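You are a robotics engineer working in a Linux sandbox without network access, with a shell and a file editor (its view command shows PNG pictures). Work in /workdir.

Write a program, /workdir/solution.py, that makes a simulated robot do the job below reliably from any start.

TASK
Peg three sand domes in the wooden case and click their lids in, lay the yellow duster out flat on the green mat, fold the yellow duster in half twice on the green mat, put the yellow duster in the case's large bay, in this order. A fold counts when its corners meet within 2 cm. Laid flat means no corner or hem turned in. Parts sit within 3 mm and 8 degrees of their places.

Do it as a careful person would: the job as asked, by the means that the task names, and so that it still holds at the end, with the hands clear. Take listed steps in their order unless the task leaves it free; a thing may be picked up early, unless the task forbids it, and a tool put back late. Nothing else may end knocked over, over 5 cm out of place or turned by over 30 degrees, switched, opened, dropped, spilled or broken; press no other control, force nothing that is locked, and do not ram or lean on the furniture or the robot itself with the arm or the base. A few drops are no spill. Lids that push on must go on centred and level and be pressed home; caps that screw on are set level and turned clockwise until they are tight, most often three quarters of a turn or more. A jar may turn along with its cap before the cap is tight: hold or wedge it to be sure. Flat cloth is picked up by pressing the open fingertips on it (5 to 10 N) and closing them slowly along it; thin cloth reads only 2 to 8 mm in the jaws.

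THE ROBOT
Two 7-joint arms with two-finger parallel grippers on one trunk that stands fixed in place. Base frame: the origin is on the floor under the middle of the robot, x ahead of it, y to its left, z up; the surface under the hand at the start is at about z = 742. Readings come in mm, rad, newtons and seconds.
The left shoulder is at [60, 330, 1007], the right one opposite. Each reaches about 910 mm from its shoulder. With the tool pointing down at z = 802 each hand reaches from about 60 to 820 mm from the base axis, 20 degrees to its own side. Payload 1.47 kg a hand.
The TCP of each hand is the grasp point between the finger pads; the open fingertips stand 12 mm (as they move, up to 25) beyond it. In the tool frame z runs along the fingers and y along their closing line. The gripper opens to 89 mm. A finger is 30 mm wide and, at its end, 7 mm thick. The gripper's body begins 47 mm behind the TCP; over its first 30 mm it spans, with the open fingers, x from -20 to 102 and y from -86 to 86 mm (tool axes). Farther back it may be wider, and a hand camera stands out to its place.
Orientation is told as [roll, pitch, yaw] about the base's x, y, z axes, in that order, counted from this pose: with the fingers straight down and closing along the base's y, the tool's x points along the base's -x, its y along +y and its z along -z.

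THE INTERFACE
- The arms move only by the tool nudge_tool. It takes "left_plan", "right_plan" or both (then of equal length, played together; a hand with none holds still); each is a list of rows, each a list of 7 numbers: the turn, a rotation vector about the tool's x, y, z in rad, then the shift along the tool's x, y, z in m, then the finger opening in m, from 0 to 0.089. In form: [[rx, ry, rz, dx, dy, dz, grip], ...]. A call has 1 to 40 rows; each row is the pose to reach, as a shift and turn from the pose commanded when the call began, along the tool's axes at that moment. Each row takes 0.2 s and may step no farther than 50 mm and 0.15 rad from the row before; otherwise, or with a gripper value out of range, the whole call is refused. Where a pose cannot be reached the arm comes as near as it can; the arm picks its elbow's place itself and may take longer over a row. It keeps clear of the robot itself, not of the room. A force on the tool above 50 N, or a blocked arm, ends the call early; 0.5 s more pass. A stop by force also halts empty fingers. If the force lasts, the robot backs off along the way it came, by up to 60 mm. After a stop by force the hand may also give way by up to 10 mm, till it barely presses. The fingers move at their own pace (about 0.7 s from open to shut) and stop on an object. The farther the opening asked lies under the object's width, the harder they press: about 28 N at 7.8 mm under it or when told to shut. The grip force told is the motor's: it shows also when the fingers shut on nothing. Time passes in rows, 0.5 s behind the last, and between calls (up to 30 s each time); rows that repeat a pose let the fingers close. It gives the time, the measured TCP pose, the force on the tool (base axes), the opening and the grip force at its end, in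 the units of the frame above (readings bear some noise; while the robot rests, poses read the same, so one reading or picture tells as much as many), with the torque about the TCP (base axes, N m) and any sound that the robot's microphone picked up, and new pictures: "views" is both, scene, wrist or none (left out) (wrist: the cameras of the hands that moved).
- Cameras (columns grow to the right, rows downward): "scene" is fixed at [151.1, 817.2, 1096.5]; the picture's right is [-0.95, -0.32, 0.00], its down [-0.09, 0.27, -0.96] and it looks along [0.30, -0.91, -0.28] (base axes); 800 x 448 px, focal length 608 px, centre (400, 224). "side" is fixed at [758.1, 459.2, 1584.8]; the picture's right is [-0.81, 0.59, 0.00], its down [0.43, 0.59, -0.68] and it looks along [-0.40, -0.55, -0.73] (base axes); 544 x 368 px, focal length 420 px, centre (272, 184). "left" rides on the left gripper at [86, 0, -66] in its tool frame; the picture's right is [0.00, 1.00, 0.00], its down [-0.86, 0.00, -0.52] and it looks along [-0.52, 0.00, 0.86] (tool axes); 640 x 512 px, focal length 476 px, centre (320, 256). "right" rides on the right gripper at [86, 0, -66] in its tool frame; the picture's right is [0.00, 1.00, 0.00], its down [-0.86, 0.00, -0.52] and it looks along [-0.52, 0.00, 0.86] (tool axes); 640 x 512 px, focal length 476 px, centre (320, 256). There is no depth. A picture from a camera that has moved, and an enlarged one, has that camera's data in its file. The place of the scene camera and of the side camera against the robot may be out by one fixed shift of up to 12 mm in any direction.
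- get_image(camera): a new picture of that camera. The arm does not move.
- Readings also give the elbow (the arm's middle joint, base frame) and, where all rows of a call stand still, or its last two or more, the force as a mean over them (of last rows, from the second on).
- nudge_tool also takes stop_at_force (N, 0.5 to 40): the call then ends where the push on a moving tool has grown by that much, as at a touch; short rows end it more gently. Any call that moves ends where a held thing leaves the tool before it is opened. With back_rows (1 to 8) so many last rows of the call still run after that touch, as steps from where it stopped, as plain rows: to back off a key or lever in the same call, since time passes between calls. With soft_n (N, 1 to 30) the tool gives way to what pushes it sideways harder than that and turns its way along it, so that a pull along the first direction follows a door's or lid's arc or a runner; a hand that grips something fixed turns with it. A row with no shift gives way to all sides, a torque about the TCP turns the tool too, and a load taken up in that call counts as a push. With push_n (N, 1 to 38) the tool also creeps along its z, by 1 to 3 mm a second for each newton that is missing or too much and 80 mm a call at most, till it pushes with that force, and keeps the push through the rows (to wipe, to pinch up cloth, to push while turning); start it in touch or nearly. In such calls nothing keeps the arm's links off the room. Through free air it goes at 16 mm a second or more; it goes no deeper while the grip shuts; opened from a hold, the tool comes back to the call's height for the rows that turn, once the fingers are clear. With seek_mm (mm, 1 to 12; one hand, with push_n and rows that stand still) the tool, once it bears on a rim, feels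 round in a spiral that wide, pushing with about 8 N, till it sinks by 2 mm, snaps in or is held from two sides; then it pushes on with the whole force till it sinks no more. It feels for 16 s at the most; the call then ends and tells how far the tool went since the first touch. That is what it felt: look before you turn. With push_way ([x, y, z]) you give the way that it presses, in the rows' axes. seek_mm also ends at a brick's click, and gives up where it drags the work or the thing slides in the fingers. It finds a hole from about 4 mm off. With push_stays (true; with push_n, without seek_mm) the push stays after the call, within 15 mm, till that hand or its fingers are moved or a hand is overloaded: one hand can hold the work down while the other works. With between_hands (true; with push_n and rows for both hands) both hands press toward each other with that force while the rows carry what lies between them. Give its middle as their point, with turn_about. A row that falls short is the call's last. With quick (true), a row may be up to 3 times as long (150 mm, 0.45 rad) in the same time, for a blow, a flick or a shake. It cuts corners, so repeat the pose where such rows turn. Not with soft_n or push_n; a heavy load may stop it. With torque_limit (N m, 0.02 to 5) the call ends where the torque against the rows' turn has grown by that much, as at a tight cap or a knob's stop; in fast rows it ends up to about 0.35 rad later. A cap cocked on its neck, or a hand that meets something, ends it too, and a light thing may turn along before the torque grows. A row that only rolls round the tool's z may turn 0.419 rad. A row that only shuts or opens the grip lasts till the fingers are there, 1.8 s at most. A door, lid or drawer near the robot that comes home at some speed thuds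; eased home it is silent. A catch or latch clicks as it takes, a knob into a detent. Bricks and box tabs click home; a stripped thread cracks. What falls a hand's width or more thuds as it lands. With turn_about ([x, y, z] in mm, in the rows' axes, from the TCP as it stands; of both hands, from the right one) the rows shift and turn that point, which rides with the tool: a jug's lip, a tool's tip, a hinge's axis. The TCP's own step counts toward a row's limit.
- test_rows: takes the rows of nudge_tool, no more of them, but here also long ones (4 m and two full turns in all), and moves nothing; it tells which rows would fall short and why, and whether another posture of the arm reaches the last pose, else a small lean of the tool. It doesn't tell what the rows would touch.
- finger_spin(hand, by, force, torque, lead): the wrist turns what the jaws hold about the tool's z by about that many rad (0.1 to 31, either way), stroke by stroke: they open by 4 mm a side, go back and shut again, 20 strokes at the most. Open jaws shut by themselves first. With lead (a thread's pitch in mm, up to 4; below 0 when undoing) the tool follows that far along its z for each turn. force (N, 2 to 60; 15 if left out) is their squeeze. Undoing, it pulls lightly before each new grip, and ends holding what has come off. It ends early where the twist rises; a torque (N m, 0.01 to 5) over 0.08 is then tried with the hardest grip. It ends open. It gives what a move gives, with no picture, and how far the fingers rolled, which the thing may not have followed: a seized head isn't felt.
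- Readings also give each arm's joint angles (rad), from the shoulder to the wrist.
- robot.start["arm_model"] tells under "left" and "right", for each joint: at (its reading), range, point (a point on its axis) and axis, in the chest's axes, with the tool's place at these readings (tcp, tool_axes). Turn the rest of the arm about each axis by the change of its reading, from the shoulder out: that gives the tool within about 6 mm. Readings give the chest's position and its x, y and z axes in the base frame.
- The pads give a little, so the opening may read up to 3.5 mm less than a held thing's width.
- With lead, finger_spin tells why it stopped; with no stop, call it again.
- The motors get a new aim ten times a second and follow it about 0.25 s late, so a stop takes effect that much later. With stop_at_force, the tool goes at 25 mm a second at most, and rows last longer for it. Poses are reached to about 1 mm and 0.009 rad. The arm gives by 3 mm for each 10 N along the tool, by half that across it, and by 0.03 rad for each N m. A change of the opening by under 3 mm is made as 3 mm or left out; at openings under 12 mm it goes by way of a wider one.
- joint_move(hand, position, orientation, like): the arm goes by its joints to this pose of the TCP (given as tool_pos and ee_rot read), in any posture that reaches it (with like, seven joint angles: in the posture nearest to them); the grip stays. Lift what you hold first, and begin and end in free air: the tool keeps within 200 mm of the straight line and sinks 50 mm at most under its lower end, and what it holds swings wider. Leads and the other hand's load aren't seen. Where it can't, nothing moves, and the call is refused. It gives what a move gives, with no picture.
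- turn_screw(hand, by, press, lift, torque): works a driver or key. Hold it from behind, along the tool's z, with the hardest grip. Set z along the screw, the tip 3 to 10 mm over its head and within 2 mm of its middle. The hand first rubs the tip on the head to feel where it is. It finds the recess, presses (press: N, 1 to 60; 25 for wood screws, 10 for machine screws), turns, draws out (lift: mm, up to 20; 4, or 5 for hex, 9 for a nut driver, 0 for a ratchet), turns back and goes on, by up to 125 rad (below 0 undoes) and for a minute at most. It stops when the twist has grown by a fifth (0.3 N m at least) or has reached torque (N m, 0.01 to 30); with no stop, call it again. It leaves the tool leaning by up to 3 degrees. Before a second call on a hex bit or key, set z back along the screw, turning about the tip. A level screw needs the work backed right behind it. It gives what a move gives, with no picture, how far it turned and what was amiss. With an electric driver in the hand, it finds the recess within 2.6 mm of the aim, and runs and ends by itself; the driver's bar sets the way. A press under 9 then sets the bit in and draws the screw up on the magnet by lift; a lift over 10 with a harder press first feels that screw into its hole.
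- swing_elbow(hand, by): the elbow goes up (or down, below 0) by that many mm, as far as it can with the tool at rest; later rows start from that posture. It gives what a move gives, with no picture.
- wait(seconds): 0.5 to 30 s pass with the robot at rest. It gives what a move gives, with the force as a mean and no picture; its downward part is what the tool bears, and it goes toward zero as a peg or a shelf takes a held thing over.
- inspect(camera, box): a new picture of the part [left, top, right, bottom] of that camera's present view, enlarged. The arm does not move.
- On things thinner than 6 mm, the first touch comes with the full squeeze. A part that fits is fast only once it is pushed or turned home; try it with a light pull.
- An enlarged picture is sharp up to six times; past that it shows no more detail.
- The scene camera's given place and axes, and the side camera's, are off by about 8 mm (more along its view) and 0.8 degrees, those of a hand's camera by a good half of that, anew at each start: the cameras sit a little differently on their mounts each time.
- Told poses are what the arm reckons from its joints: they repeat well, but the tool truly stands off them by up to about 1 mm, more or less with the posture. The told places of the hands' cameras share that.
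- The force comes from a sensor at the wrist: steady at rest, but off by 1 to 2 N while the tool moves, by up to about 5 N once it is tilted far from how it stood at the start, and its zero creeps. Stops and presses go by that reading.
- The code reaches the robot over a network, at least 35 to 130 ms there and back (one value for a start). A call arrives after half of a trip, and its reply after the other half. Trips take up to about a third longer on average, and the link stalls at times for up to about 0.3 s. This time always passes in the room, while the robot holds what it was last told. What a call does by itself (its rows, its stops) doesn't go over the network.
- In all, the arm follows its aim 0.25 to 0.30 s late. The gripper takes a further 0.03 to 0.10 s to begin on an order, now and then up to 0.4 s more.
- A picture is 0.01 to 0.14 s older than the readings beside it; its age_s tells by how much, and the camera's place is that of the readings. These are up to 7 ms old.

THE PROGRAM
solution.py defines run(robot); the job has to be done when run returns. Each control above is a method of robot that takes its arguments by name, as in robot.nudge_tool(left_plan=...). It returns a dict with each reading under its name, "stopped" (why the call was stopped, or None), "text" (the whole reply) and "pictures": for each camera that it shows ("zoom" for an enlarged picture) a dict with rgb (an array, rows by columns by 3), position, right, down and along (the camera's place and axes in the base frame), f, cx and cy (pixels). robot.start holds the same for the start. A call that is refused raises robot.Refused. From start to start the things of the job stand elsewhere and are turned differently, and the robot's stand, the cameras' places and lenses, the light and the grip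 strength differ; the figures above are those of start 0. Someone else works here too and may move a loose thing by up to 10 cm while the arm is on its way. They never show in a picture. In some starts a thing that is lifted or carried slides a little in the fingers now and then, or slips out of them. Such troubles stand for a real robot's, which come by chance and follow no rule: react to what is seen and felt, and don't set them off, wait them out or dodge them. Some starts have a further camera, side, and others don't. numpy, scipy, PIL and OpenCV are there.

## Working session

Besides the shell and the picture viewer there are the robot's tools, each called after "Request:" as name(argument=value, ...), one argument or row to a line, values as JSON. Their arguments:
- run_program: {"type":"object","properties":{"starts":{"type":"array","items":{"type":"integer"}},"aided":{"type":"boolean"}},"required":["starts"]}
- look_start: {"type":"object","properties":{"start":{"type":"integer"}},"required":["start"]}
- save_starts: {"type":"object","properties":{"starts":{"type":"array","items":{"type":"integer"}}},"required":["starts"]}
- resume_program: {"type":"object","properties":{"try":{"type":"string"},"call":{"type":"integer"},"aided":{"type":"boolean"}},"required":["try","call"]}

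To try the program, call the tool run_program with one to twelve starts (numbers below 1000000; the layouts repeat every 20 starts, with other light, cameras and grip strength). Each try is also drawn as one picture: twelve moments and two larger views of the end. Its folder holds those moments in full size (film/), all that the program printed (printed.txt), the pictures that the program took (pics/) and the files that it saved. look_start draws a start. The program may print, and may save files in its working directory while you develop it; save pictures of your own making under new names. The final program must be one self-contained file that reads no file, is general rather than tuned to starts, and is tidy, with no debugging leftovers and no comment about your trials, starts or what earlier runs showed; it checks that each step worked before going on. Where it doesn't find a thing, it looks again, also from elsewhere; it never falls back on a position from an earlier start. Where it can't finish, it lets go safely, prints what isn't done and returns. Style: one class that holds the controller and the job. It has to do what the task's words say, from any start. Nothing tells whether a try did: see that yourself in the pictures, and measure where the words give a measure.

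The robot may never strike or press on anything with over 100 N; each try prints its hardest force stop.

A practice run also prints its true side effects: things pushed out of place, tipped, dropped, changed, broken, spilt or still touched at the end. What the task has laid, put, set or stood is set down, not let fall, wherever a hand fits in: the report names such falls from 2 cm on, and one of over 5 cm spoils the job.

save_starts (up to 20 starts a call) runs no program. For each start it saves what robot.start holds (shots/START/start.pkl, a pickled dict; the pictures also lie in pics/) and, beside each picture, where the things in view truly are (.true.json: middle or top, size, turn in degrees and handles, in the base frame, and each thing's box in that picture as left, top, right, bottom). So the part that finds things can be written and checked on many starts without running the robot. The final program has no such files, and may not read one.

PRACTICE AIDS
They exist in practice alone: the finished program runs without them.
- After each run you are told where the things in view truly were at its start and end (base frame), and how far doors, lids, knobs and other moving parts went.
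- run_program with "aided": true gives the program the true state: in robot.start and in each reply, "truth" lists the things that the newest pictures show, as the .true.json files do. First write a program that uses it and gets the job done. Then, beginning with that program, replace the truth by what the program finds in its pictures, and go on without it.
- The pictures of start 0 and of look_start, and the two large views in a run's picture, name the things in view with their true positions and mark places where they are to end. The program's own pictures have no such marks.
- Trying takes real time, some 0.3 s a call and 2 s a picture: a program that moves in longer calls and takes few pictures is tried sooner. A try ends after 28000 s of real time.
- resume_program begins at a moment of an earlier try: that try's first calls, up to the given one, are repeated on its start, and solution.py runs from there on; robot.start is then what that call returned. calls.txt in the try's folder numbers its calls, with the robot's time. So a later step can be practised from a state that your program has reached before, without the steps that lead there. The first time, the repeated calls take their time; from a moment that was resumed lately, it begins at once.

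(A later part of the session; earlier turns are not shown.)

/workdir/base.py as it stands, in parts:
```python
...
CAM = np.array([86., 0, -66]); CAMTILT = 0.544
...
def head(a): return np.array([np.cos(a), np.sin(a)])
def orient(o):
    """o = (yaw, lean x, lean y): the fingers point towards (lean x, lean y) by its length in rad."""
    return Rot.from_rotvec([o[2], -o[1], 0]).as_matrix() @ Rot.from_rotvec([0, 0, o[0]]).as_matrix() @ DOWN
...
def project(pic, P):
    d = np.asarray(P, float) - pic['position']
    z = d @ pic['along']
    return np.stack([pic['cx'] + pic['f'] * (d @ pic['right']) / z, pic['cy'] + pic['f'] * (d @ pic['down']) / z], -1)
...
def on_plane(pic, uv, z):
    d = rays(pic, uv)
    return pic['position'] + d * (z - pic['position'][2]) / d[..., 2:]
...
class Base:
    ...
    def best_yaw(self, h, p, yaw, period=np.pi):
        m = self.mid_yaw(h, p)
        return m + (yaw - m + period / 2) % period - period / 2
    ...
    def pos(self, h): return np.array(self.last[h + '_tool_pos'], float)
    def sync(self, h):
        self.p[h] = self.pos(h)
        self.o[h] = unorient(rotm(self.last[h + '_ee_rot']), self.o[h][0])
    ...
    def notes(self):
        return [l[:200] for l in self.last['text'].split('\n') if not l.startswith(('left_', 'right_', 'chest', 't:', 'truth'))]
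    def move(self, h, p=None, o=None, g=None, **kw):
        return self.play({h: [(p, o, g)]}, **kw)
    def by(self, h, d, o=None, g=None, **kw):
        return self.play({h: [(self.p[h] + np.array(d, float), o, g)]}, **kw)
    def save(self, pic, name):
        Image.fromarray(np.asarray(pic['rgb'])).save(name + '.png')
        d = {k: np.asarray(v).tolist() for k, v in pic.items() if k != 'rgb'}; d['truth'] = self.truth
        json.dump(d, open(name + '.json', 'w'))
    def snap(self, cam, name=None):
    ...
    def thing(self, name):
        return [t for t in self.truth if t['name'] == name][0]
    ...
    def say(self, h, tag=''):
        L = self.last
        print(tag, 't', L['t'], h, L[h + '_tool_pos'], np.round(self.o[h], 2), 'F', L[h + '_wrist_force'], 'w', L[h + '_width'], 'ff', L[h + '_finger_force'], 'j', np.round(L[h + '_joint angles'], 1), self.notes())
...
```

View /workdir/runs/004_start16/film.png

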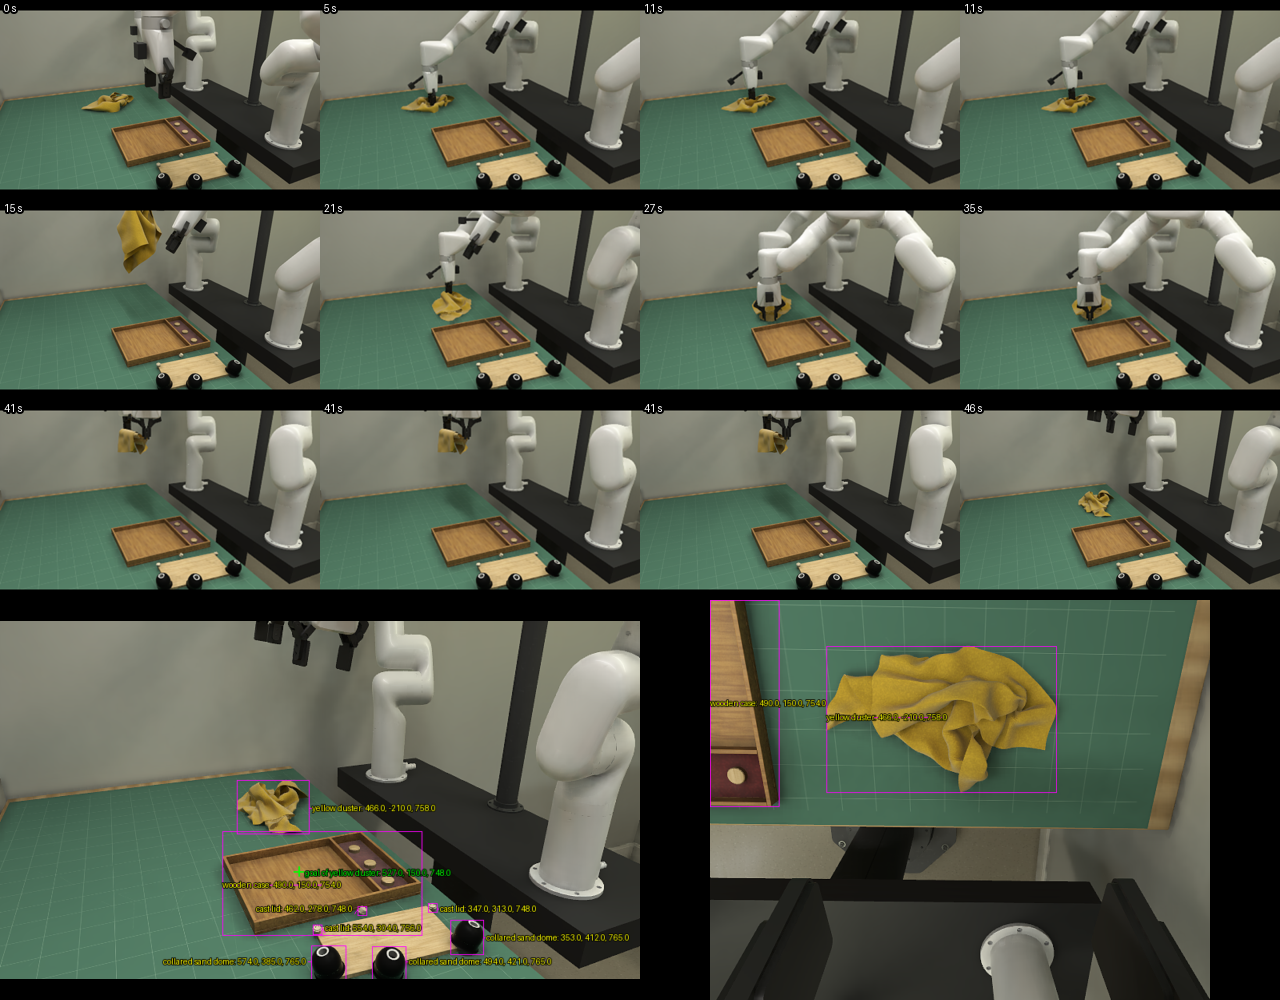

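```bash
cd /workdir && cat > tools/kin.py <<'EOF'
import pickle, numpy as np
from scipy.spatial.transform import Rotation as Rot
S=pickle.load(open('/workdir/shots/0/start.pkl','rb'))
def fk(h,q,S=S):
    m=S['arm_model'][h]
    pts=np.array(m['point']+[m['tcp']],float); ax=np.array(m['axis'],float); T=np.array(m['tool_axes']).T
    for i in range(7):
        R=Rot.from_rotvec(ax[i]*(q[i]-m['at'][i])).as_matrix()
        pts[i+1:]=(pts[i+1:]-pts[i])@R.T+pts[i]; ax[i+1:]=ax[i+1:]@R.T; T=R@T
    return pts+[0,0,1007],ax,T
if __name__=='__main__':
    for q in ([1.7,-0.7,-2.1,2.,-0.8,0.9,0.1],[1.3,-0.6,-1.8,2.3,-0.8,0.8,0],[1.3,-0.4,-0.9,2.,-0.3,1.4,0.5],[1.4,-0.3,-1,1.7,-0.3,1.6,0.4],[1.3,0.3,-1.1,2.4,0.4,0.7,-0.2]):
        p,ax,T=fk('right',q); print(q,'\n',np.round(p[2:]).tolist(), np.round(ax[3],2))
    for i in range(20):
        s=pickle.load(open(f'/workdir/shots/{i}/start.pkl','rb'))
        import json
        t=json.load(open(f'/workdir/shots/{i}/pics/000_scene.true.json'))['things']
        c=[x for x in t if x['name']=='wooden case'][0]['centre']
        print(i,c,'wall~',c[1]-695,'R',s['right_joint angles'],s['right_elbow'],'L',s['left_joint angles'],s['left_elbow'])
EOF
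python3 tools/kin.py
```

```text
[1.7, -0.7, -2.1, 2.0, -0.8, 0.9, 0.1] 
 [[84.0, -517.0, 1231.0], [132.0, -531.0, 1214.0], [437.0, -579.0, 1047.0], [437.0, -579.0, 1047.0], [514.0, -577.0, 951.0], [516.0, -580.0, 801.0]] [0.42 0.72 0.56]
[1.3, -0.6, -1.8, 2.3, -0.8, 0.8, 0] 
 [[16.0, -489.0, 1249.0], [62.0, -513.0, 1242.0], [361.0, -555.0, 1062.0], [361.0, -555.0, 1062.0], [443.0, -552.0, 971.0], [454.0, -551.0, 821.0]] [0.43 0.71 0.55]
[1.3, -0.4, -0.9, 2.0, -0.3, 1.4, 0.5] 
 [[29.0, -440.0, 1277.0], [77.0, -422.0, 1290.0], [397.0, -277.0, 1306.0], [397.0, -277.0, 1306.0], [464.0, -240.0, 1210.0], [464.0, -238.0, 1060.0]] [-0.41  0.86  0.31]
[1.4, -0.3, -1, 1.7, -0.3, 1.6, 0.4] 
 [[45.0, -415.0, 1287.0], [93.0, -396.0, 1295.0], [412.0, -278.0, 1382.0], [412.0, -278.0, 1382.0], [484.0, -252.0, 1286.0], [488.0, -258.0, 1136.0]] [-0.4   0.88  0.25]
[1.3, 0.3, -1.1, 2.4, 0.4, 0.7, -0.2] 
 [[83.0, -247.0, 1287.0], [134.0, -237.0, 1280.0], [400.0, -242.0, 1050.0], [400.0, -242.0, 1050.0], [470.0, -253.0, 949.0], [462.0, -257.0, 800.0]] [-0.21  0.94 -0.26]
0 [390.0, 50.0, 754.0] wall~ -645.0 R [1.319, -0.712, -0.728, 2.107, -0.449, 1.602, -2.431] [54.0, -494.9, 1254.1] L [0.087, 0.098, 0.396, 1.796, -0.04, 1.257, -2.648] [134.9, 303.0, 1294.1]
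1 [390.0, 50.0, 754.0] wall~ -645.0 R [1.405, -0.552, -0.812, 2.086, -0.393, 1.466, -2.424] [77.0, -458.0, 1275.0] L [0.485, -0.024, 0.086, 1.901, 0.003, 1.265, -2.573] [97.8, 305.1, 1301.0]
2 [390.0, 150.0, 754.0] wall~ -545.0 R [1.454, -0.347, -0.902, 2.142, -0.286, 1.234, -2.463] [92.9, -403.0, 1294.0] L [1.391, -0.716, -0.778, 2.131, -0.478, 1.564, -2.388] [67.0, 498.0, 1252.9]
3 [390.0, 150.0, 754.0] wall~ -545.0 R [0.531, -0.07, 0.002, 2.012, 0.0, 1.199, -2.609] [87.0, -313.8, 1303.0] L [1.065, -0.424, -0.571, 2.03, -0.225, 1.478, -2.585] [46.0, 414.1, 1292.0]
4 [390.0, 50.0, 754.0] wall~ -645.0 R [1.372, -0.616, -0.803, 2.164, -0.433, 1.449, -2.416] [68.8, -473.9, 1266.9] L [0.072, 0.236, 0.443, 1.691, -0.105, 1.241, -2.604] [172.1, 299.0, 1281.0]
5 [490.0, 150.0, 754.0] wall~ -545.0 R [1.066, -0.422, -0.398, 2.112, -0.162, 1.426, -2.417] [41.1, -406.9, 1293.9] L [0.688, -0.271, -0.248, 2.047, -0.066, 1.358, -2.677] [46.0, 358.0, 1303.0]
6 [440.0, 0.0, 754.0] wall~ -695.0 R [1.292, -0.771, -0.702, 2.138, -0.469, 1.634, -2.428] [44.1, -507.9, 1244.9] L [0.714, -0.138, -0.206, 1.99, -0.028, 1.285, -2.621] [75.1, 330.9, 1303.9]
7 [440.0, 100.0, 754.0] wall~ -595.0 R [1.597, -0.38, -1.204, 2.046, -0.372, 1.258, -2.606] [111.0, -420.0, 1286.1] L [0.693, -0.244, -0.237, 1.993, -0.058, 1.388, -2.669] [51.0, 353.1, 1304.2]
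8 [490.0, 150.0, 754.0] wall~ -545.0 R [1.503, -0.393, -0.899, 2.028, -0.311, 1.374, -2.436] [96.1, -414.1, 1289.9] L [1.297, -0.62, -0.78, 2.234, -0.428, 1.395, -2.442] [57.2, 473.9, 1266.9]
9 [390.0, 150.0, 754.0] wall~ -545.0 R [1.033, -0.468, -0.379, 2.119, -0.169, 1.463, -2.433] [32.1, -416.0, 1290.8] L [1.114, -0.372, -0.602, 2.019, -0.209, 1.436, -2.569] [56.9, 402.0, 1295.9]
10 [490.0, 150.0, 754.0] wall~ -545.0 R [0.853, -0.309, -0.199, 2.037, -0.059, 1.408, -2.466] [40.9, -367.0, 1302.1] L [1.271, -0.415, -0.93, 2.059, -0.339, 1.353, -2.681] [74.0, 428.0, 1288.1]
11 [540.0, 200.0, 754.0] wall~ -495.0 R [0.522, -0.077, -0.002, 2.072, 0.0, 1.147, -2.62] [86.0, -314.9, 1303.0] L [0.929, -0.522, -0.74, 2.257, -0.356, 1.304, -2.784] [20.9, 440.9, 1279.9]
12 [390.0, 150.0, 754.0] wall~ -545.0 R [0.634, -0.119, -0.134, 2.098, -0.017, 1.161, -2.634] [78.1, -326.0, 1304.0] L [0.668, -0.356, -0.276, 2.171, -0.098, 1.316, -2.707] [25.8, 375.0, 1298.9]
13 [490.0, 50.0, 754.0] wall~ -645.0 R [1.34, -0.663, -0.782, 2.187, -0.45, 1.471, -2.417] [62.0, -485.0, 1260.9] L [0.717, -0.138, -0.206, 1.955, -0.03, 1.321, -2.621] [75.0, 331.0, 1304.0]
14 [440.0, 200.0, 754.0] wall~ -495.0 R [0.525, -0.099, -0.005, 1.93, -0.002, 1.311, -2.621] [80.0, -318.9, 1303.9] L [-1.244, -0.264, 0.291, 2.206, 0.082, 1.189, 2.15] [64.9, 299.0, 1303.1]
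15 [540.0, 200.0, 754.0] wall~ -495.0 R [0.731, -0.126, -0.225, 2.084, -0.03, 1.18, -2.623] [78.1, -329.0, 1304.1] L [0.691, -0.4, -0.316, 2.234, -0.127, 1.292, -2.709] [18.0, 385.7, 1296.2]
16 [490.0, 150.0, 754.0] wall~ -545.0 R [1.45, -0.368, -0.895, 2.135, -0.3, 1.26, -2.456] [92.0, -409.2, 1292.0] L [-1.18, 0.878, 1.74, 1.747, -0.862, 1.585, -2.508] [191.9, 514.0, 1201.0]
17 [490.0, 50.0, 754.0] wall~ -645.0 R [1.997, -0.777, -1.576, 1.745, -0.785, 1.442, -2.595] [193.0, -495.1, 1215.9] L [0.696, -0.218, -0.023, 2.025, -0.005, 1.335, -2.466] [51.0, 339.0, 1304.1]
18 [540.0, 200.0, 754.0] wall~ -495.0 R [0.709, -0.349, -0.096, 2.058, -0.035, 1.431, -2.519] [24.9, -367.0, 1299.9] L [1.056, -0.564, -0.822, 2.239, -0.417, 1.332, -2.719] [31.1, 459.1, 1273.8]
19 [390.0, 50.0, 754.0] wall~ -645.0 R [-1.155, -0.672, 0.988, 2.25, 0.562, 1.346, 2.714] [35.9, -165.9, 1253.9] L [1.063, -0.386, -0.382, 2.047, -0.145, 1.457, -2.417] [45.1, 397.0, 1297.1]
```

```bash
cd /workdir && cat > tools/util.py <<'EOF'
import json, numpy as np, cv2
from PIL import Image
def load(path):
    path=path[:-4] if path.endswith('.png') else path
    d=json.load(open(path+'.json'))
    for k in ('position','right','down','along'): d[k]=np.array(d[k],float)
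    d['rgb']=np.array(Image.open(path+'.png').convert('RGB'))
    return d
EOF
python3 - <<'EOF'
import sys; sys.path[:0]=['/workdir','/workdir/tools']
from util import *; from base import *
for s,c in ((17,(490,50)),(2,(390,150))):
    p=load(f'/workdir/runs/002_start{s}/pegs')
    hsv=cv2.cvtColor(p['rgb'],cv2.COLOR_RGB2HSV)
    m=((hsv[...,2]>170)&(hsv[...,0]>12)&(hsv[...,0]<35)).astype(np.uint8)
    n,l,st,ce=cv2.connectedComponentsWithStats(m)
    for i in range(1,n):
        if 700<st[i,4]<2500 and 0.7<st[i,2]/st[i,3]<1.4:
            print(s,on_plane(p,ce[i],755)[:2]-c, st[i])
p=load('/workdir/runs/004_start16/p05_top2_right')
print(p['position'],p['along'])
for s in (0,6):
    p=load(f'/workdir/runs/004_start{s}/p05_top2_right')
    print(s,[ (u,p['rgb'][200,u].tolist(), round(on_plane(p,[u,200],742)[1])) for u in range(590,640,4)])
EOF
cat > exp4.py <<'EOF'
def run(robot):
    b = Base(robot); b.verbose=False
    T = b.truth
    case = np.array(b.thing('wooden case')['centre'])
    domes = [t for t in T if t['name'].endswith('dome')]
    lids = [t for t in T if t['name'].endswith('lid')]
    L='left'
    def look(h, P, name, yaw, pitch, dist=170, half=50):
        # pitch: 0 looks straight down, positive looks outward along the heading
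        o = np.array([yaw, *((pitch-CAMTILT)*head(yaw))])
        R = orient(o)
        p = np.array(P) - R@np.array([-np.sin(CAMTILT),0,np.cos(CAMTILT)])*dist - R@CAM
        b.move(h, p, o, quick=True, hold=1); b.say(h,name)
        pic = b.snap(h,name)
        if half:
            u,v = project(pic,P); k = half*pic['f']/dist
            z = robot.inspect(camera=h, box=[int(u-k*1.25),int(v-k),int(u+k*1.25),int(v+k)])
            b.save(z['pictures']['zoom'], 'z%02d_%s'%(b.n,name))
    if case[1]==0:      # elbow policy
        h='right'; log=[]
        def rec(tag):
            log.append(dict(tag=tag,q=b.last[h+'_joint angles'],p=b.last[h+'_tool_pos'],rot=b.last[h+'_ee_rot'],t=b.last['t'],el=b.last[h+'_elbow'])); print(log[-1], b.notes())
        b.move(L,[400,400,1100],quick=True)
        rec('start')
        b.last=robot.joint_move(hand=h,position=[450,-300,1000],orientation=[0,0,np.pi],like=[0.08,-0.1,0,2,0,1.2,0]); b.o[h][0]=-np.pi; b.sync(h); rec('jm')
        for p,o in (([450,-100,1000],None),([350,-100,1150],None),([350,-450,1150],None),([350,-450,850],None),([650,-450,850],None),([650,-150,850],None),([450,-300,1000],None),([450,-300,1000],[-np.pi+1,0,0]),([450,-300,1000],[-np.pi,0,0.5]),([450,-300,1000],[-np.pi,0,-0.5]),([450,-300,1000],[-np.pi,0,0])):
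            b.move(h,p,o); rec('rows')
        b.last=robot.swing_elbow(hand=h,by=100); b.sync(h); rec('swing')
        b.last=robot.joint_move(hand=h,position=[450,-300,1000],orientation=[0,0,np.pi],like=[-1.0,-0.3,1.0,2,0,1.2,0]); b.sync(h); rec('jm')
        b.move(h,hold=5); rec('hold')
        for p,o in (([450,-100,1000],None),([350,-100,1150],None),([350,-450,1150],None),([350,-450,850],None),([650,-450,850],None),([650,-150,850],None),([450,-300,1000],None)):
            b.move(h,p,o,quick=True); rec('quick')
        json.dump(log,open('log.json','w'))
        print(robot.test_rows(right_plan=[[0,0,0,-0.5,0,0,0.05]])['text'])
        return
    if case[0]==440:    # side views
        d=domes[2]['centre']; l=lids[1]['centre']
        yaw=b.best_yaw(L,d,-np.pi/2,2*np.pi)
        look(L,np.array(d),'dome_side',yaw,1.25,dist=260,half=30)
        yaw=b.best_yaw(L,d,np.pi,2*np.pi)
        b.by(L,[0,0,150],quick=True)
        look(L,np.array(l),'lid_side',yaw,1.2,dist=240,half=20)
        look(L,case+[-112,0,0],'peg_side',yaw,1.0,dist=260,half=40)
        return
    # peg a dome, then a lid
    yaw=b.best_yaw(L,domes[0]['centre'],np.pi/2)
    d=np.array(domes[0]['centre']); peg=np.array([case[0]-112,case[1]+PEGY,0])
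    b.move(L,d+[0,0,90],[yaw,0,0],56,quick=True); b.snap(L,'overdome')
    b.move(L,[d[0],d[1],750+10+23],step=30); b.snap(L,'atdome')
    b.move(L,g=28,hold=1); b.say(L,'grip')
    b.by(L,[0,0,60]); b.say(L,'lift'); b.snap(L,'lifted')
    b.move(L,[peg[0],peg[1],750+33+40]); b.snap(L,'overpeg')
    b.move(L,[peg[0],peg[1],750+33+12])
    for k in range(9):
        b.by(L,[0,0,-2],hold=2); b.say(L,'down')
        if b.last['left_wrist_force'][2]>25: break
    b.snap(L,'pegged'); print([t for t in b.truth if t['name'].endswith('dome')])
    b.move(L,g=50); b.by(L,[0,0,60]); b.snap(L,'released')
    dome=[t for t in b.truth if t['name'].endswith('dome')][0]; print(dome)
    l=lids[0]; c=np.array(l['centre']); z0=l['foot_top_z'][0]
    yaw=b.best_yaw(L,c,0)
    b.move(L,[c[0],c[1],z0+80],[yaw,0,0],30); b.snap(L,'overlid')
    b.move(L,[c[0],c[1],z0+24.7+5.5],step=20); b.snap(L,'atlid')
    b.move(L,g=8,hold=1); b.say(L,'grip lid')
    b.by(L,[0,0,70]); b.say(L,'lift'); pic=b.snap(L,'lidlifted')
    u,v=project(pic,b.pos(L)+[0,0,-24])
    z = robot.inspect(camera=L, box=[int(u-80),int(v-64),int(u+80),int(v+64)]); b.save(z['pictures']['zoom'], 'z_heldlid')
    c=np.array(dome['centre']); top=dome['foot_top_z'][1]
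    b.move(L,[c[0],c[1],top+24.7+5.5+6]); b.snap(L,'overcollar')
    for k in range(12):
        b.by(L,[0,0,-1.5],hold=2); b.say(L,'down')
        if b.last['left_wrist_force'][2]>20: break
    b.snap(L,'lidin'); print([t for t in b.truth if t['name'].endswith('lid')])
    b.move(L,g=30); b.by(L,[0,0,30]); b.snap(L,'lidfree'); print([t for t in b.truth if t['name'].endswith('lid')])
    b.move(L,g=0); b.move(L,[c[0],c[1],top+25+9])
    for k in range(10):
        b.by(L,[0,0,-1.5],hold=2); b.say(L,'press')
        if b.last['left_wrist_force'][2]>25: break
    b.by(L,[0,0,40],g=40); b.snap(L,'lidpressed'); print([t for t in b.truth if t['name'].endswith(('lid','dome'))])
PEGY=0
EOF
cat base.py exp4.py > solution.py
```

```text
17 [-117.69219307  156.18371743] [ 593  227   47   51 1740]
17 [-104.5481955   -76.94210728] [ 152  252   48   40 1445]
17 [-104.47928746   -4.82827881] [ 287  252   47   39 1437]
17 [-104.35466066   67.19001779] [ 422  252   47   39 1436]
2 [-116.16443608  -67.28122362] [ 170  233   44   38 1310]
2 [-115.85680214   -0.19648996] [ 297  233   45   39 1306]
2 [-115.36635617   67.00314085] [ 425  235   45   37 1261]
[ 529.9 -222.5 1237.2] [-0.3589 -0.0064 -0.9334]
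0 [(590, [53, 83, 63], -586), (594, [52, 84, 64], -590), (598, [55, 84, 66], -595), (602, [53, 82, 65], -599), (606, [52, 79, 60], -604), (610, [120, 102, 67], -608), (614, [117, 98, 64], -612), (618, [117, 97, 63], -617), (622, [116, 97, 64], -621), (626, [115, 97, 63], -625), (630, [110, 93, 61], -630), (634, [105, 87, 57], -634), (638, [66, 61, 48], -639)]
6 [(590, [65, 105, 85], -635), (594, [63, 103, 83], -639), (598, [69, 108, 87], -643), (602, [67, 105, 87], -648), (606, [68, 106, 88], -652), (610, [65, 102, 84], -656), (614, [68, 95, 73], -661), (618, [143, 123, 81], -665), (622, [142, 124, 85], -670), (626, [137, 121, 80], -674), (630, [140, 122, 84], -678), (634, [139, 119, 82], -683), (638, [131, 115, 77], -687)]
```

Request:
run_program(
  starts=[6,14,0,10],
  aided=true,
)

```text
start 6: the program ran to its end; ended at 48 s after 24 calls; force stops 0; side effects: none; picture: runs/005_start6/film.png
truly, at the start (base frame, mm): collared sand dome middle [291.0, 217.0, 765.0], turned -77.0 degrees; collared sand dome middle [404.0, 271.0, 765.0], turned -145.0 degrees; collared sand dome middle [472.0, 227.0, 768.0], turned -88.0 degrees; cast lid middle [310.0, 173.0, 756.0], turned 99.0 degrees; cast lid middle [364.0, 158.0, 756.0], turned 11.0 degrees; cast lid middle [473.0, 169.0, 756.0], turned -38.0 degrees; yellow duster middle [587.0, -358.0, 763.0], its own corners [[587.0, -390.0, 743.0], [489.0, -436.0, 747.0], [576.0, -362.0, 795.0], [721.0, -345.0, 743.0]], 26% lying open; green mat top [642.0, -40.0, 742.0], turned -90.0 degrees; case's large bay top [477.0, 0.0, 748.0], turned -90.0 degrees; dome board middle [404.0, 201.0, 746.0], turned -88.0 degrees; wooden case middle [440.0, 0.0, 754.0], turned -90.0 degrees
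truly, at the end (base frame, mm): collared sand dome middle [291.0, 217.0, 765.0], turned -77.0 degrees; collared sand dome middle [404.0, 271.0, 765.0], turned -145.0 degrees; collared sand dome middle [472.0, 227.0, 768.0], turned -88.0 degrees; cast lid middle [310.0, 173.0, 756.0], turned 99.0 degrees; cast lid middle [364.0, 158.0, 756.0], turned 11.0 degrees; cast lid middle [473.0, 169.0, 756.0], turned -38.0 degrees; yellow duster middle [587.0, -358.0, 763.0], its own corners [[587.0, -390.0, 743.0], [489.0, -436.0, 747.0], [576.0, -362.0, 795.0], [721.0, -345.0, 743.0]], 26% lying open; green mat top [642.0, -40.0, 742.0], turned -90.0 degrees; case's large bay top [477.0, 0.0, 748.0], turned -90.0 degrees; wooden case middle [440.0, 0.0, 754.0], turned -90.0 degrees; dome board middle [404.0, 201.0, 746.0], turned -88.0 degrees
 -0.173], 'p': [450.2, -300.1, 999.9], 'rot': [-0.002, 0.002, -3.14], 't': 33.1, 'el': [29.1, -250.0, 1292.0]} []
{'tag': 'hold', 'q': [-0.768, -0.398, 0.737, 2.231, 0.283, 1.225, -0.171], 'p': [450.3, -300.3, 1000.0], 'rot': [-0.002, 0.002, -3.14], 't': 35.0, 'el': [28.9, -251.0, 1291.9]} ["right joints allow a turn about the tool's z of: [4.014, -2.967]"]
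{'tag': 'quick', 'q': [-0.777, -0.237, 1.218, 2.021, 0.236, 1.215, 0.346], 'p': [449.7, -98.2, 1000.2], 'rot': [0.002, 0.0, -3.14], 't': 36.4, 'el': [58.1, -258.9, 1295.9]} ["right joints allow a turn about the tool's z of: [3.316, -3.491]"]
short right 2.1 0.004 ["right joints allow a turn about the tool's z of: [3.491, -3.665]"]
{'tag': 'quick', 'q': [-0.522, -0.572, 0.806, 1.82, 0.405, 1.721, 0.262], 'p': [350.1, -97.9, 1150.3], 'rot': [0.0, 0.005, -3.138], 't': 37.6, 'el': [-31.9, -233.1, 1273.0]} ["right joints allow a turn about the tool's z of: [3.491, -3.665]"]
{'tag': 'quick', 'q': [-0.611, -0.515, 0.147, 1.984, 0.072, 1.665, -0.478], 'p': [349.8, -450.1, 1150.6], 'rot': [0.002, 0.002, -3.14], 't': 39.9, 'el': [-17.0, -267.1, 1288.0]} ["right joints allow a turn about the tool's z of: [4.887, -4.014]"]
short right 2.7 0.008 ["right joints allow a turn about the tool's z of: [4.189, -3.491]"]
{'tag': 'quick', 'q': [-0.59, -0.354, 0.208, 2.756, 0.106, 0.738, -0.475], 'p': [347.4, -449.3, 850.2], 'rot': [-0.002, -0.002, -3.14], 't': 41.2, 'el': [21.8, -291.0, 1300.0]} ["right joints allow a turn about the tool's z of: [4.189, -3.491]"]
short right 3.2 0.004 ["right joints allow a turn about the tool's z of: [3.665, -3.316]"]
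{'tag': 'quick', 'q': [-0.419, 0.576, 0.264, 1.611, -0.171, 0.977, -0.101], 'p': [649.8, -453.2, 850.5], 'rot': [0.0, 0.002, -3.14], 't': 43.5, 'el': [250.1, -400.0, 1225.0]} ["right joints allow a turn about the tool's z of: [3.665, -3.316]"]
{'tag': 'quick', 'q': [0.024, 0.642, 0.351, 1.522, -0.244, 1.019, 0.438], 'p': [651.3, -151.1, 850.0], 'rot': [0.0, 0.0, -3.141], 't': 45.7, 'el': [275.0, -307.1, 1212.1]} ["right joints allow a turn about the tool's z of: [3.142, -3.84]"]
{'tag': 'quick', 'q': [-0.257, -0.297, 0.304, 2.236, 0.093, 1.19, -0.002], 'p': [450.4, -298.7, 999.8], 'rot': [0.002, 0.002, -3.14], 't': 47.8, 'el': [26.9, -305.2, 1302.0]} ["right joints allow a turn about the tool's z of: [4.014, -3.142]"]
right hand would fall short: row 1 (row 1: the arm would meet the robot's body; short by 195.0 mm and 0.0 rad; another posture of the arm reaches the last pose)

start 14: the program ran to its end; ended at 8 s after 10 calls; force stops 0; side effects: none; picture: runs/005_start14/film.png
truly, at the start (base frame, mm): collared sand dome middle [322.0, 415.0, 768.0], turned 32.0 degrees; collared sand dome middle [407.0, 455.0, 768.0], turned -103.0 degrees; collared sand dome middle [477.0, 461.0, 768.0], turned -165.0 degrees; cast lid middle [353.0, 362.0, 756.0], turned -76.0 degrees; cast lid middle [437.0, 394.0, 756.0], turned -95.0 degrees; cast lid middle [384.0, 370.0, 756.0], turned 140.0 degrees; yellow duster middle [510.0, -151.0, 764.0], its own corners [[468.0, -159.0, 743.0], [391.0, -103.0, 759.0], [561.0, -107.0, 791.0], [617.0, -221.0, 743.0]], 20% lying open; green mat top [642.0, 160.0, 742.0], turned -90.0 degrees; case's large bay top [477.0, 200.0, 748.0], turned -90.0 degrees; folded red t-shirt middle [390.0, 913.0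, 771.0], turned 1.0 degrees; dome board middle [411.0, 412.0, 746.0], turned -76.0 degrees; folded red t-shirt middle [397.0, 922.0, 750.0], turned -1.0 degrees; wooden case middle [440.0, 200.0, 754.0], turned -90.0 degrees
truly, at the end (base frame, mm): collared sand dome middle [322.0, 415.0, 768.0], turned 32.0 degrees; collared sand dome middle [407.0, 455.0, 768.0], turned -103.0 degrees; collared sand dome middle [477.0, 461.0, 768.0], turned -165.0 degrees; cast lid middle [353.0, 362.0, 756.0], turned -76.0 degrees; cast lid middle [437.0, 394.0, 756.0], turned -95.0 degrees; cast lid middle [384.0, 370.0, 756.0], turned 140.0 degrees; yellow duster middle [510.0, -151.0, 764.0], its own corners [[468.0, -159.0, 743.0], [391.0, -103.0, 759.0], [561.0, -107.0, 791.0], [617.0, -221.0, 743.0]], 20% lying open; green mat top [642.0, 160.0, 742.0], turned -90.0 degrees; case's large bay top [477.0, 200.0, 748.0], turned -90.0 degrees; wooden case middle [440.0, 200.0, 754.0], turned -90.0 degrees; dome board middle [411.0, 412.0, 746.0], turned -76.0 degrees
dome_side t 1.8 left [477.0, 598.9, 855.0] [ 4.71 -0.   -0.71] F [0.7, 0.1, -0.2] w 88.8 ff 0.0 j [-1.2  0.7  0.5  1.6  0.2  1.4  0.8] ["left joints allow a turn about the tool's z of: [4.712, -2.443]"]
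lid_side t 5.4 left [552.1, 394.4, 843.1] [ 3.14 -0.66  0.  ] F [0.5, -0.5, 0.2] w 88.8 ff 0.1 j [-0.5  0.9  0.7  1.2 -0.4  1.8  0.2] ["left joints allow a turn about the tool's z of: [3.491, -3.142]"]
peg_side t 7.6 left [439.9, 200.3, 873.1] [ 3.14 -0.46  0.  ] F [1.1, -0.3, 0.3] w 88.8 ff 0.0 j [-0.6  0.4  1.   2.  -0.2  1.3  0.4] ["left joints allow a turn about the tool's z of: [4.189, -2.793]"]

start 0: the program ran to its end; ended at 64 s after 63 calls; force stops 0; side effects: none; picture: runs/005_start0/film.png
truly, at the start (base frame, mm): collared sand dome middle [306.0, 269.0, 768.0], turned -93.0 degrees; collared sand dome middle [374.0, 266.0, 768.0], turned -93.0 degrees; collared sand dome middle [450.0, 255.0, 768.0], turned -39.0 degrees; cast lid middle [303.0, 211.0, 756.0], turned -93.0 degrees; cast lid middle [246.0, 292.0, 748.0], turned -35.0 degrees; cast lid middle [448.0, 198.0, 756.0], turned -23.0 degrees; yellow duster middle [467.0, -279.0, 761.0], its own corners [[425.0, -302.0, 743.0], [341.0, -322.0, 744.0], [506.0, -220.0, 775.0], [587.0, -269.0, 743.0]], 21% lying open; green mat top [591.0, 10.0, 742.0], turned -90.0 degrees; case's large bay top [427.0, 50.0, 748.0], turned -90.0 degrees; wooden case middle [390.0, 50.0, 754.0], turned -90.0 degrees; dome board middle [372.0, 242.0, 746.0], turned -93.0 degrees
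truly, at the end (base frame, mm): collared sand dome middle [292.0, 81.0, 768.0], turned -38.0 degrees; collared sand dome middle [374.0, 266.0, 768.0], turned -93.0 degrees; collared sand dome middle [450.0, 255.0, 768.0], turned -39.0 degrees; cast lid middle [302.0, 212.0, 756.0], turned -94.0 degrees; cast lid middle [246.0, 292.0, 748.0], turned -35.0 degrees; cast lid middle [448.0, 198.0, 756.0], turned -23.0 degrees; yellow duster middle [467.0, -279.0, 761.0], its own corners [[425.0, -302.0, 743.0], [341.0, -322.0, 744.0], [506.0, -220.0, 775.0], [587.0, -269.0, 743.0]], 21% lying open; green mat top [591.0, 10.0, 742.0], turned -90.0 degrees; case's large bay top [427.0, 51.0, 748.0], turned -90.0 degrees; wooden case middle [390.0, 51.0, 754.0], turned -90.0 degrees; dome board middle [372.0, 242.0, 746.0], turned -93.0 degrees
bout the tool's z of: [3.84, -2.967]"]
press t 54.1 left [279.4, 51.4, 871.4] [ 3.14  0.01 -0.  ] F [0.2, -0.4, -0.1] w 40.8 ff 25.9 j [-0.2 -0.5  1.1  2.6  0.6  0.9  0.4] ["left joints allow a turn about the tool's z of: [3.84, -2.967]"]
press t 55.3 left [279.2, 51.2, 870.5] [ 3.14  0.01 -0.  ] F [-0.3, -0.3, 0.0] w 40.8 ff 26.1 j [-0.2 -0.5  1.1  2.6  0.6  0.9  0.4] ["left joints allow a turn about the tool's z of: [3.84, -2.967]"]
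press t 56.5 left [279.1, 51.3, 868.2] [ 3.14  0.01 -0.  ] F [0.0, -0.1, -0.1] w 40.8 ff 26.0 j [-0.2 -0.5  1.1  2.6  0.6  0.9  0.4] ["left joints allow a turn about the tool's z of: [3.84, -2.967]"]
press t 57.6 left [279.2, 51.4, 867.2] [ 3.14  0.01 -0.  ] F [0.2, -0.1, -0.3] w 40.8 ff 26.7 j [-0.2 -0.5  1.1  2.6  0.6  0.9  0.4] ["left joints allow a turn about the tool's z of: [3.84, -2.967]"]
press t 58.8 left [279.5, 51.0, 866.0] [ 3.14  0.01 -0.  ] F [-0.1, -0.2, -0.8] w 40.8 ff 26.7 j [-0.2 -0.5  1.1  2.6  0.6  0.9  0.4] ["left joints allow a turn about the tool's z of: [3.84, -2.967]"]
press t 60.0 left [279.7, 50.8, 863.7] [ 3.14  0.01 -0.  ] F [0.1, -0.2, -0.4] w 40.8 ff 26.5 j [-0.2 -0.5  1.1  2.6  0.6  0.9  0.4] ["left joints allow a turn about the tool's z of: [3.84, -2.967]"]
press t 61.2 left [279.6, 51.1, 862.7] [ 3.14  0.01 -0.  ] F [0.0, -0.5, -0.4] w 40.8 ff 26.6 j [-0.2 -0.5  1.1  2.6  0.6  0.9  0.4] ["left joints allow a turn about the tool's z of: [3.84, -2.967]"]
press t 62.4 left [279.5, 51.0, 861.4] [ 3.14  0.01 -0.  ] F [0.2, -0.3, -0.4] w 40.8 ff 26.3 j [-0.2 -0.5  1.1  2.6  0.6  0.9  0.4] ["left joints allow a turn about the tool's z of: [3.84, -2.967]"]
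[{'name': 'collared sand dome', 'centre': [292.0, 81.0, 768.0], 'size': [41.0, 41.0, 36.0], 'yaw': -38.0, 'tilt': 115, 'foot_top_z': [735.0, 801.0]}, {'name': 'collared sand dome', 'centre': [374.0, 266.0, 768.0], 'size': [41.0, 41.0, 36.0], 'yaw': -93.0, 'tilt': 0, 'foot_top_z': [750.0, 786.0]}, {'name': 'collared sand dome', 'centre': [450.0, 255.0, 768.0], 'size': [41.0, 41.0, 36.0], 'yaw': -39.0, 'tilt': 0, 'foot_top_z': [750.0, 786.0]}, {'name': 'cast lid', 'centre': [302.0, 212.0, 756.0], 'size': [14.0, 14.0, 13.0], 'yaw': -94.0, 'tilt': 0, 'foot_top_z': [750.0, 763.0]}, {'name': 'cast lid', 'centre': [246.0, 292.0, 748.0], 'size': [14.0, 14.0, 13.0], 'yaw': -35.0, 'tilt': 0, 'foot_top_z': [742.0, 755.0]}, {'name': 'cast lid', 'centre': [448.0, 198.0, 756.0], 'size': [14.0, 14.0, 13.0], 'yaw': -23.0, 'tilt': 0, 'foot_top_z': [750.0, 763.0]}]

start 10: the program ran to its end; ended at 71 s after 62 calls; force stops 0; side effects: none; picture: runs/005_start10/film.png
truly, at the start (base frame, mm): collared sand dome middle [356.0, 420.0, 765.0], turned -86.0 degrees; collared sand dome middle [420.0, 390.0, 768.0], turned -152.0 degrees; collared sand dome middle [495.0, 363.0, 768.0], turned -95.0 degrees; cast lid middle [519.0, 317.0, 756.0], turned 47.0 degrees; cast lid middle [393.0, 318.0, 756.0], turned 170.0 degrees; cast lid middle [458.0, 290.0, 756.0], turned 87.0 degrees; yellow duster middle [649.0, -226.0, 763.0], its own corners [[624.0, -245.0, 743.0], [529.0, -251.0, 743.0], [751.0, -256.0, 787.0], [768.0, -246.0, 743.0]], 26% lying open; green mat top [691.0, 110.0, 742.0], turned -90.0 degrees; case's large bay top [527.0, 150.0, 748.0], turned -90.0 degrees; dome board middle [425.0, 344.0, 746.0], turned -95.0 degrees; wooden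 case middle [490.0, 150.0, 754.0], turned -90.0 degrees
truly, at the end (base frame, mm): collared sand dome middle [379.0, 150.0, 766.0], turned -84.0 degrees; collared sand dome middle [420.0, 390.0, 768.0], turned -152.0 degrees; collared sand dome middle [495.0, 363.0, 768.0], turned -95.0 degrees; cast lid middle [379.0, 150.0, 785.0], turned 50.0 degrees; cast lid middle [393.0, 318.0, 756.0], turned 170.0 degrees; cast lid middle [458.0, 290.0, 756.0], turned 87.0 degrees; yellow duster middle [649.0, -226.0, 763.0], its own corners [[624.0, -245.0, 743.0], [529.0, -251.0, 743.0], [751.0, -256.0, 787.0], [768.0, -246.0, 743.0]], 26% lying open; green mat top [691.0, 110.0, 742.0], turned -90.0 degrees; case's large bay top [528.0, 150.0, 748.0], turned -90.0 degrees; wooden case middle [491.0, 150.0, 754.0], turned -90.0 degrees; dome board middle [425.0, 344.0, 746.0], turned -95.0 degrees
 [ 3.15 -0.   -0.  ] F [-0.9, 0.9, 7.1] w 0.0 ff 22.0 j [ 0.3 -0.1  0.2  2.6  0.   0.6  0.5] ["left joints allow a turn about the tool's z of: [3.491, -2.443]"]
press t 63.3 left [378.4, 149.8, 815.2] [ 3.15 -0.   -0.  ] F [-1.8, 1.4, 7.9] w 0.0 ff 21.8 j [ 0.3 -0.1  0.2  2.6  0.   0.6  0.5] ["left joints allow a turn about the tool's z of: [3.491, -2.443]", 'heard: snap']
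press t 64.6 left [378.7, 149.6, 815.1] [ 3.15 -0.   -0.  ] F [-4.2, 2.6, 12.6] w 0.0 ff 21.9 j [ 0.3 -0.1  0.2  2.6  0.   0.6  0.5] ["left joints allow a turn about the tool's z of: [3.491, -2.443]"]
short left 3.3 0.0 ["left joints allow a turn about the tool's z of: [3.491, -2.443]"]
press t 65.8 left [378.6, 149.6, 815.0] [ 3.15 -0.   -0.  ] F [-4.0, 2.6, 14.3] w 0.0 ff 22.0 j [ 0.3 -0.1  0.2  2.6  0.   0.6  0.5] ["left joints allow a turn about the tool's z of: [3.491, -2.443]"]
press t 67.1 left [378.8, 149.4, 815.0] [ 3.15 -0.   -0.  ] F [-5.8, 3.6, 19.0] w 0.0 ff 22.1 j [ 0.3 -0.1  0.2  2.6  0.   0.6  0.5] ["left joints allow a turn about the tool's z of: [3.491, -2.443]"]
short left 2.9 0.0 ["left joints allow a turn about the tool's z of: [3.491, -2.443]"]
press t 68.5 left [378.9, 149.3, 814.9] [ 3.15 -0.   -0.  ] F [-6.6, 4.1, 21.4] w 0.0 ff 22.1 j [ 0.3 -0.1  0.2  2.6  0.   0.6  0.5] ["left joints allow a turn about the tool's z of: [3.491, -2.443]"]
press t 69.8 left [379.4, 149.2, 815.0] [ 3.15 -0.   -0.  ] F [-8.4, 5.1, 26.2] w 0.0 ff 22.6 j [ 0.3 -0.1  0.2  2.6  0.   0.6  0.5] ["left joints allow a turn about the tool's z of: [3.491, -2.443]"]
short left 9.1 0.0 ["left joints allow a turn about the tool's z of: [3.491, -2.618]"]
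[{'name': 'collared sand dome', 'centre': [379.0, 150.0, 766.0], 'size': [41.0, 41.0, 36.0], 'yaw': -84.0, 'tilt': 0, 'foot_top_z': [748.0, 784.0]}, {'name': 'collared sand dome', 'centre': [420.0, 390.0, 768.0], 'size': [41.0, 41.0, 36.0], 'yaw': -152.0, 'tilt': 0, 'foot_top_z': [750.0, 786.0]}, {'name': 'collared sand dome', 'centre': [495.0, 363.0, 768.0], 'size': [41.0, 41.0, 36.0], 'yaw': -95.0, 'tilt': 0, 'foot_top_z': [750.0, 786.0]}, {'name': 'cast lid', 'centre': [379.0, 150.0, 785.0], 'size': [14.0, 14.0, 13.0], 'yaw': 50.0, 'tilt': 0, 'foot_top_z': [778.0, 791.0]}, {'name': 'cast lid', 'centre': [393.0, 318.0, 756.0], 'size': [14.0, 14.0, 13.0], 'yaw': 170.0, 'tilt': 0, 'foot_top_z': [750.0, 763.0]}, {'name': 'cast lid', 'centre': [458.0, 290.0, 756.0], 'size': [14.0, 14.0, 13.0], 'yaw': 87.0, 'tilt': 0, 'foot_top_z': [750.0, 763.0]}]
```

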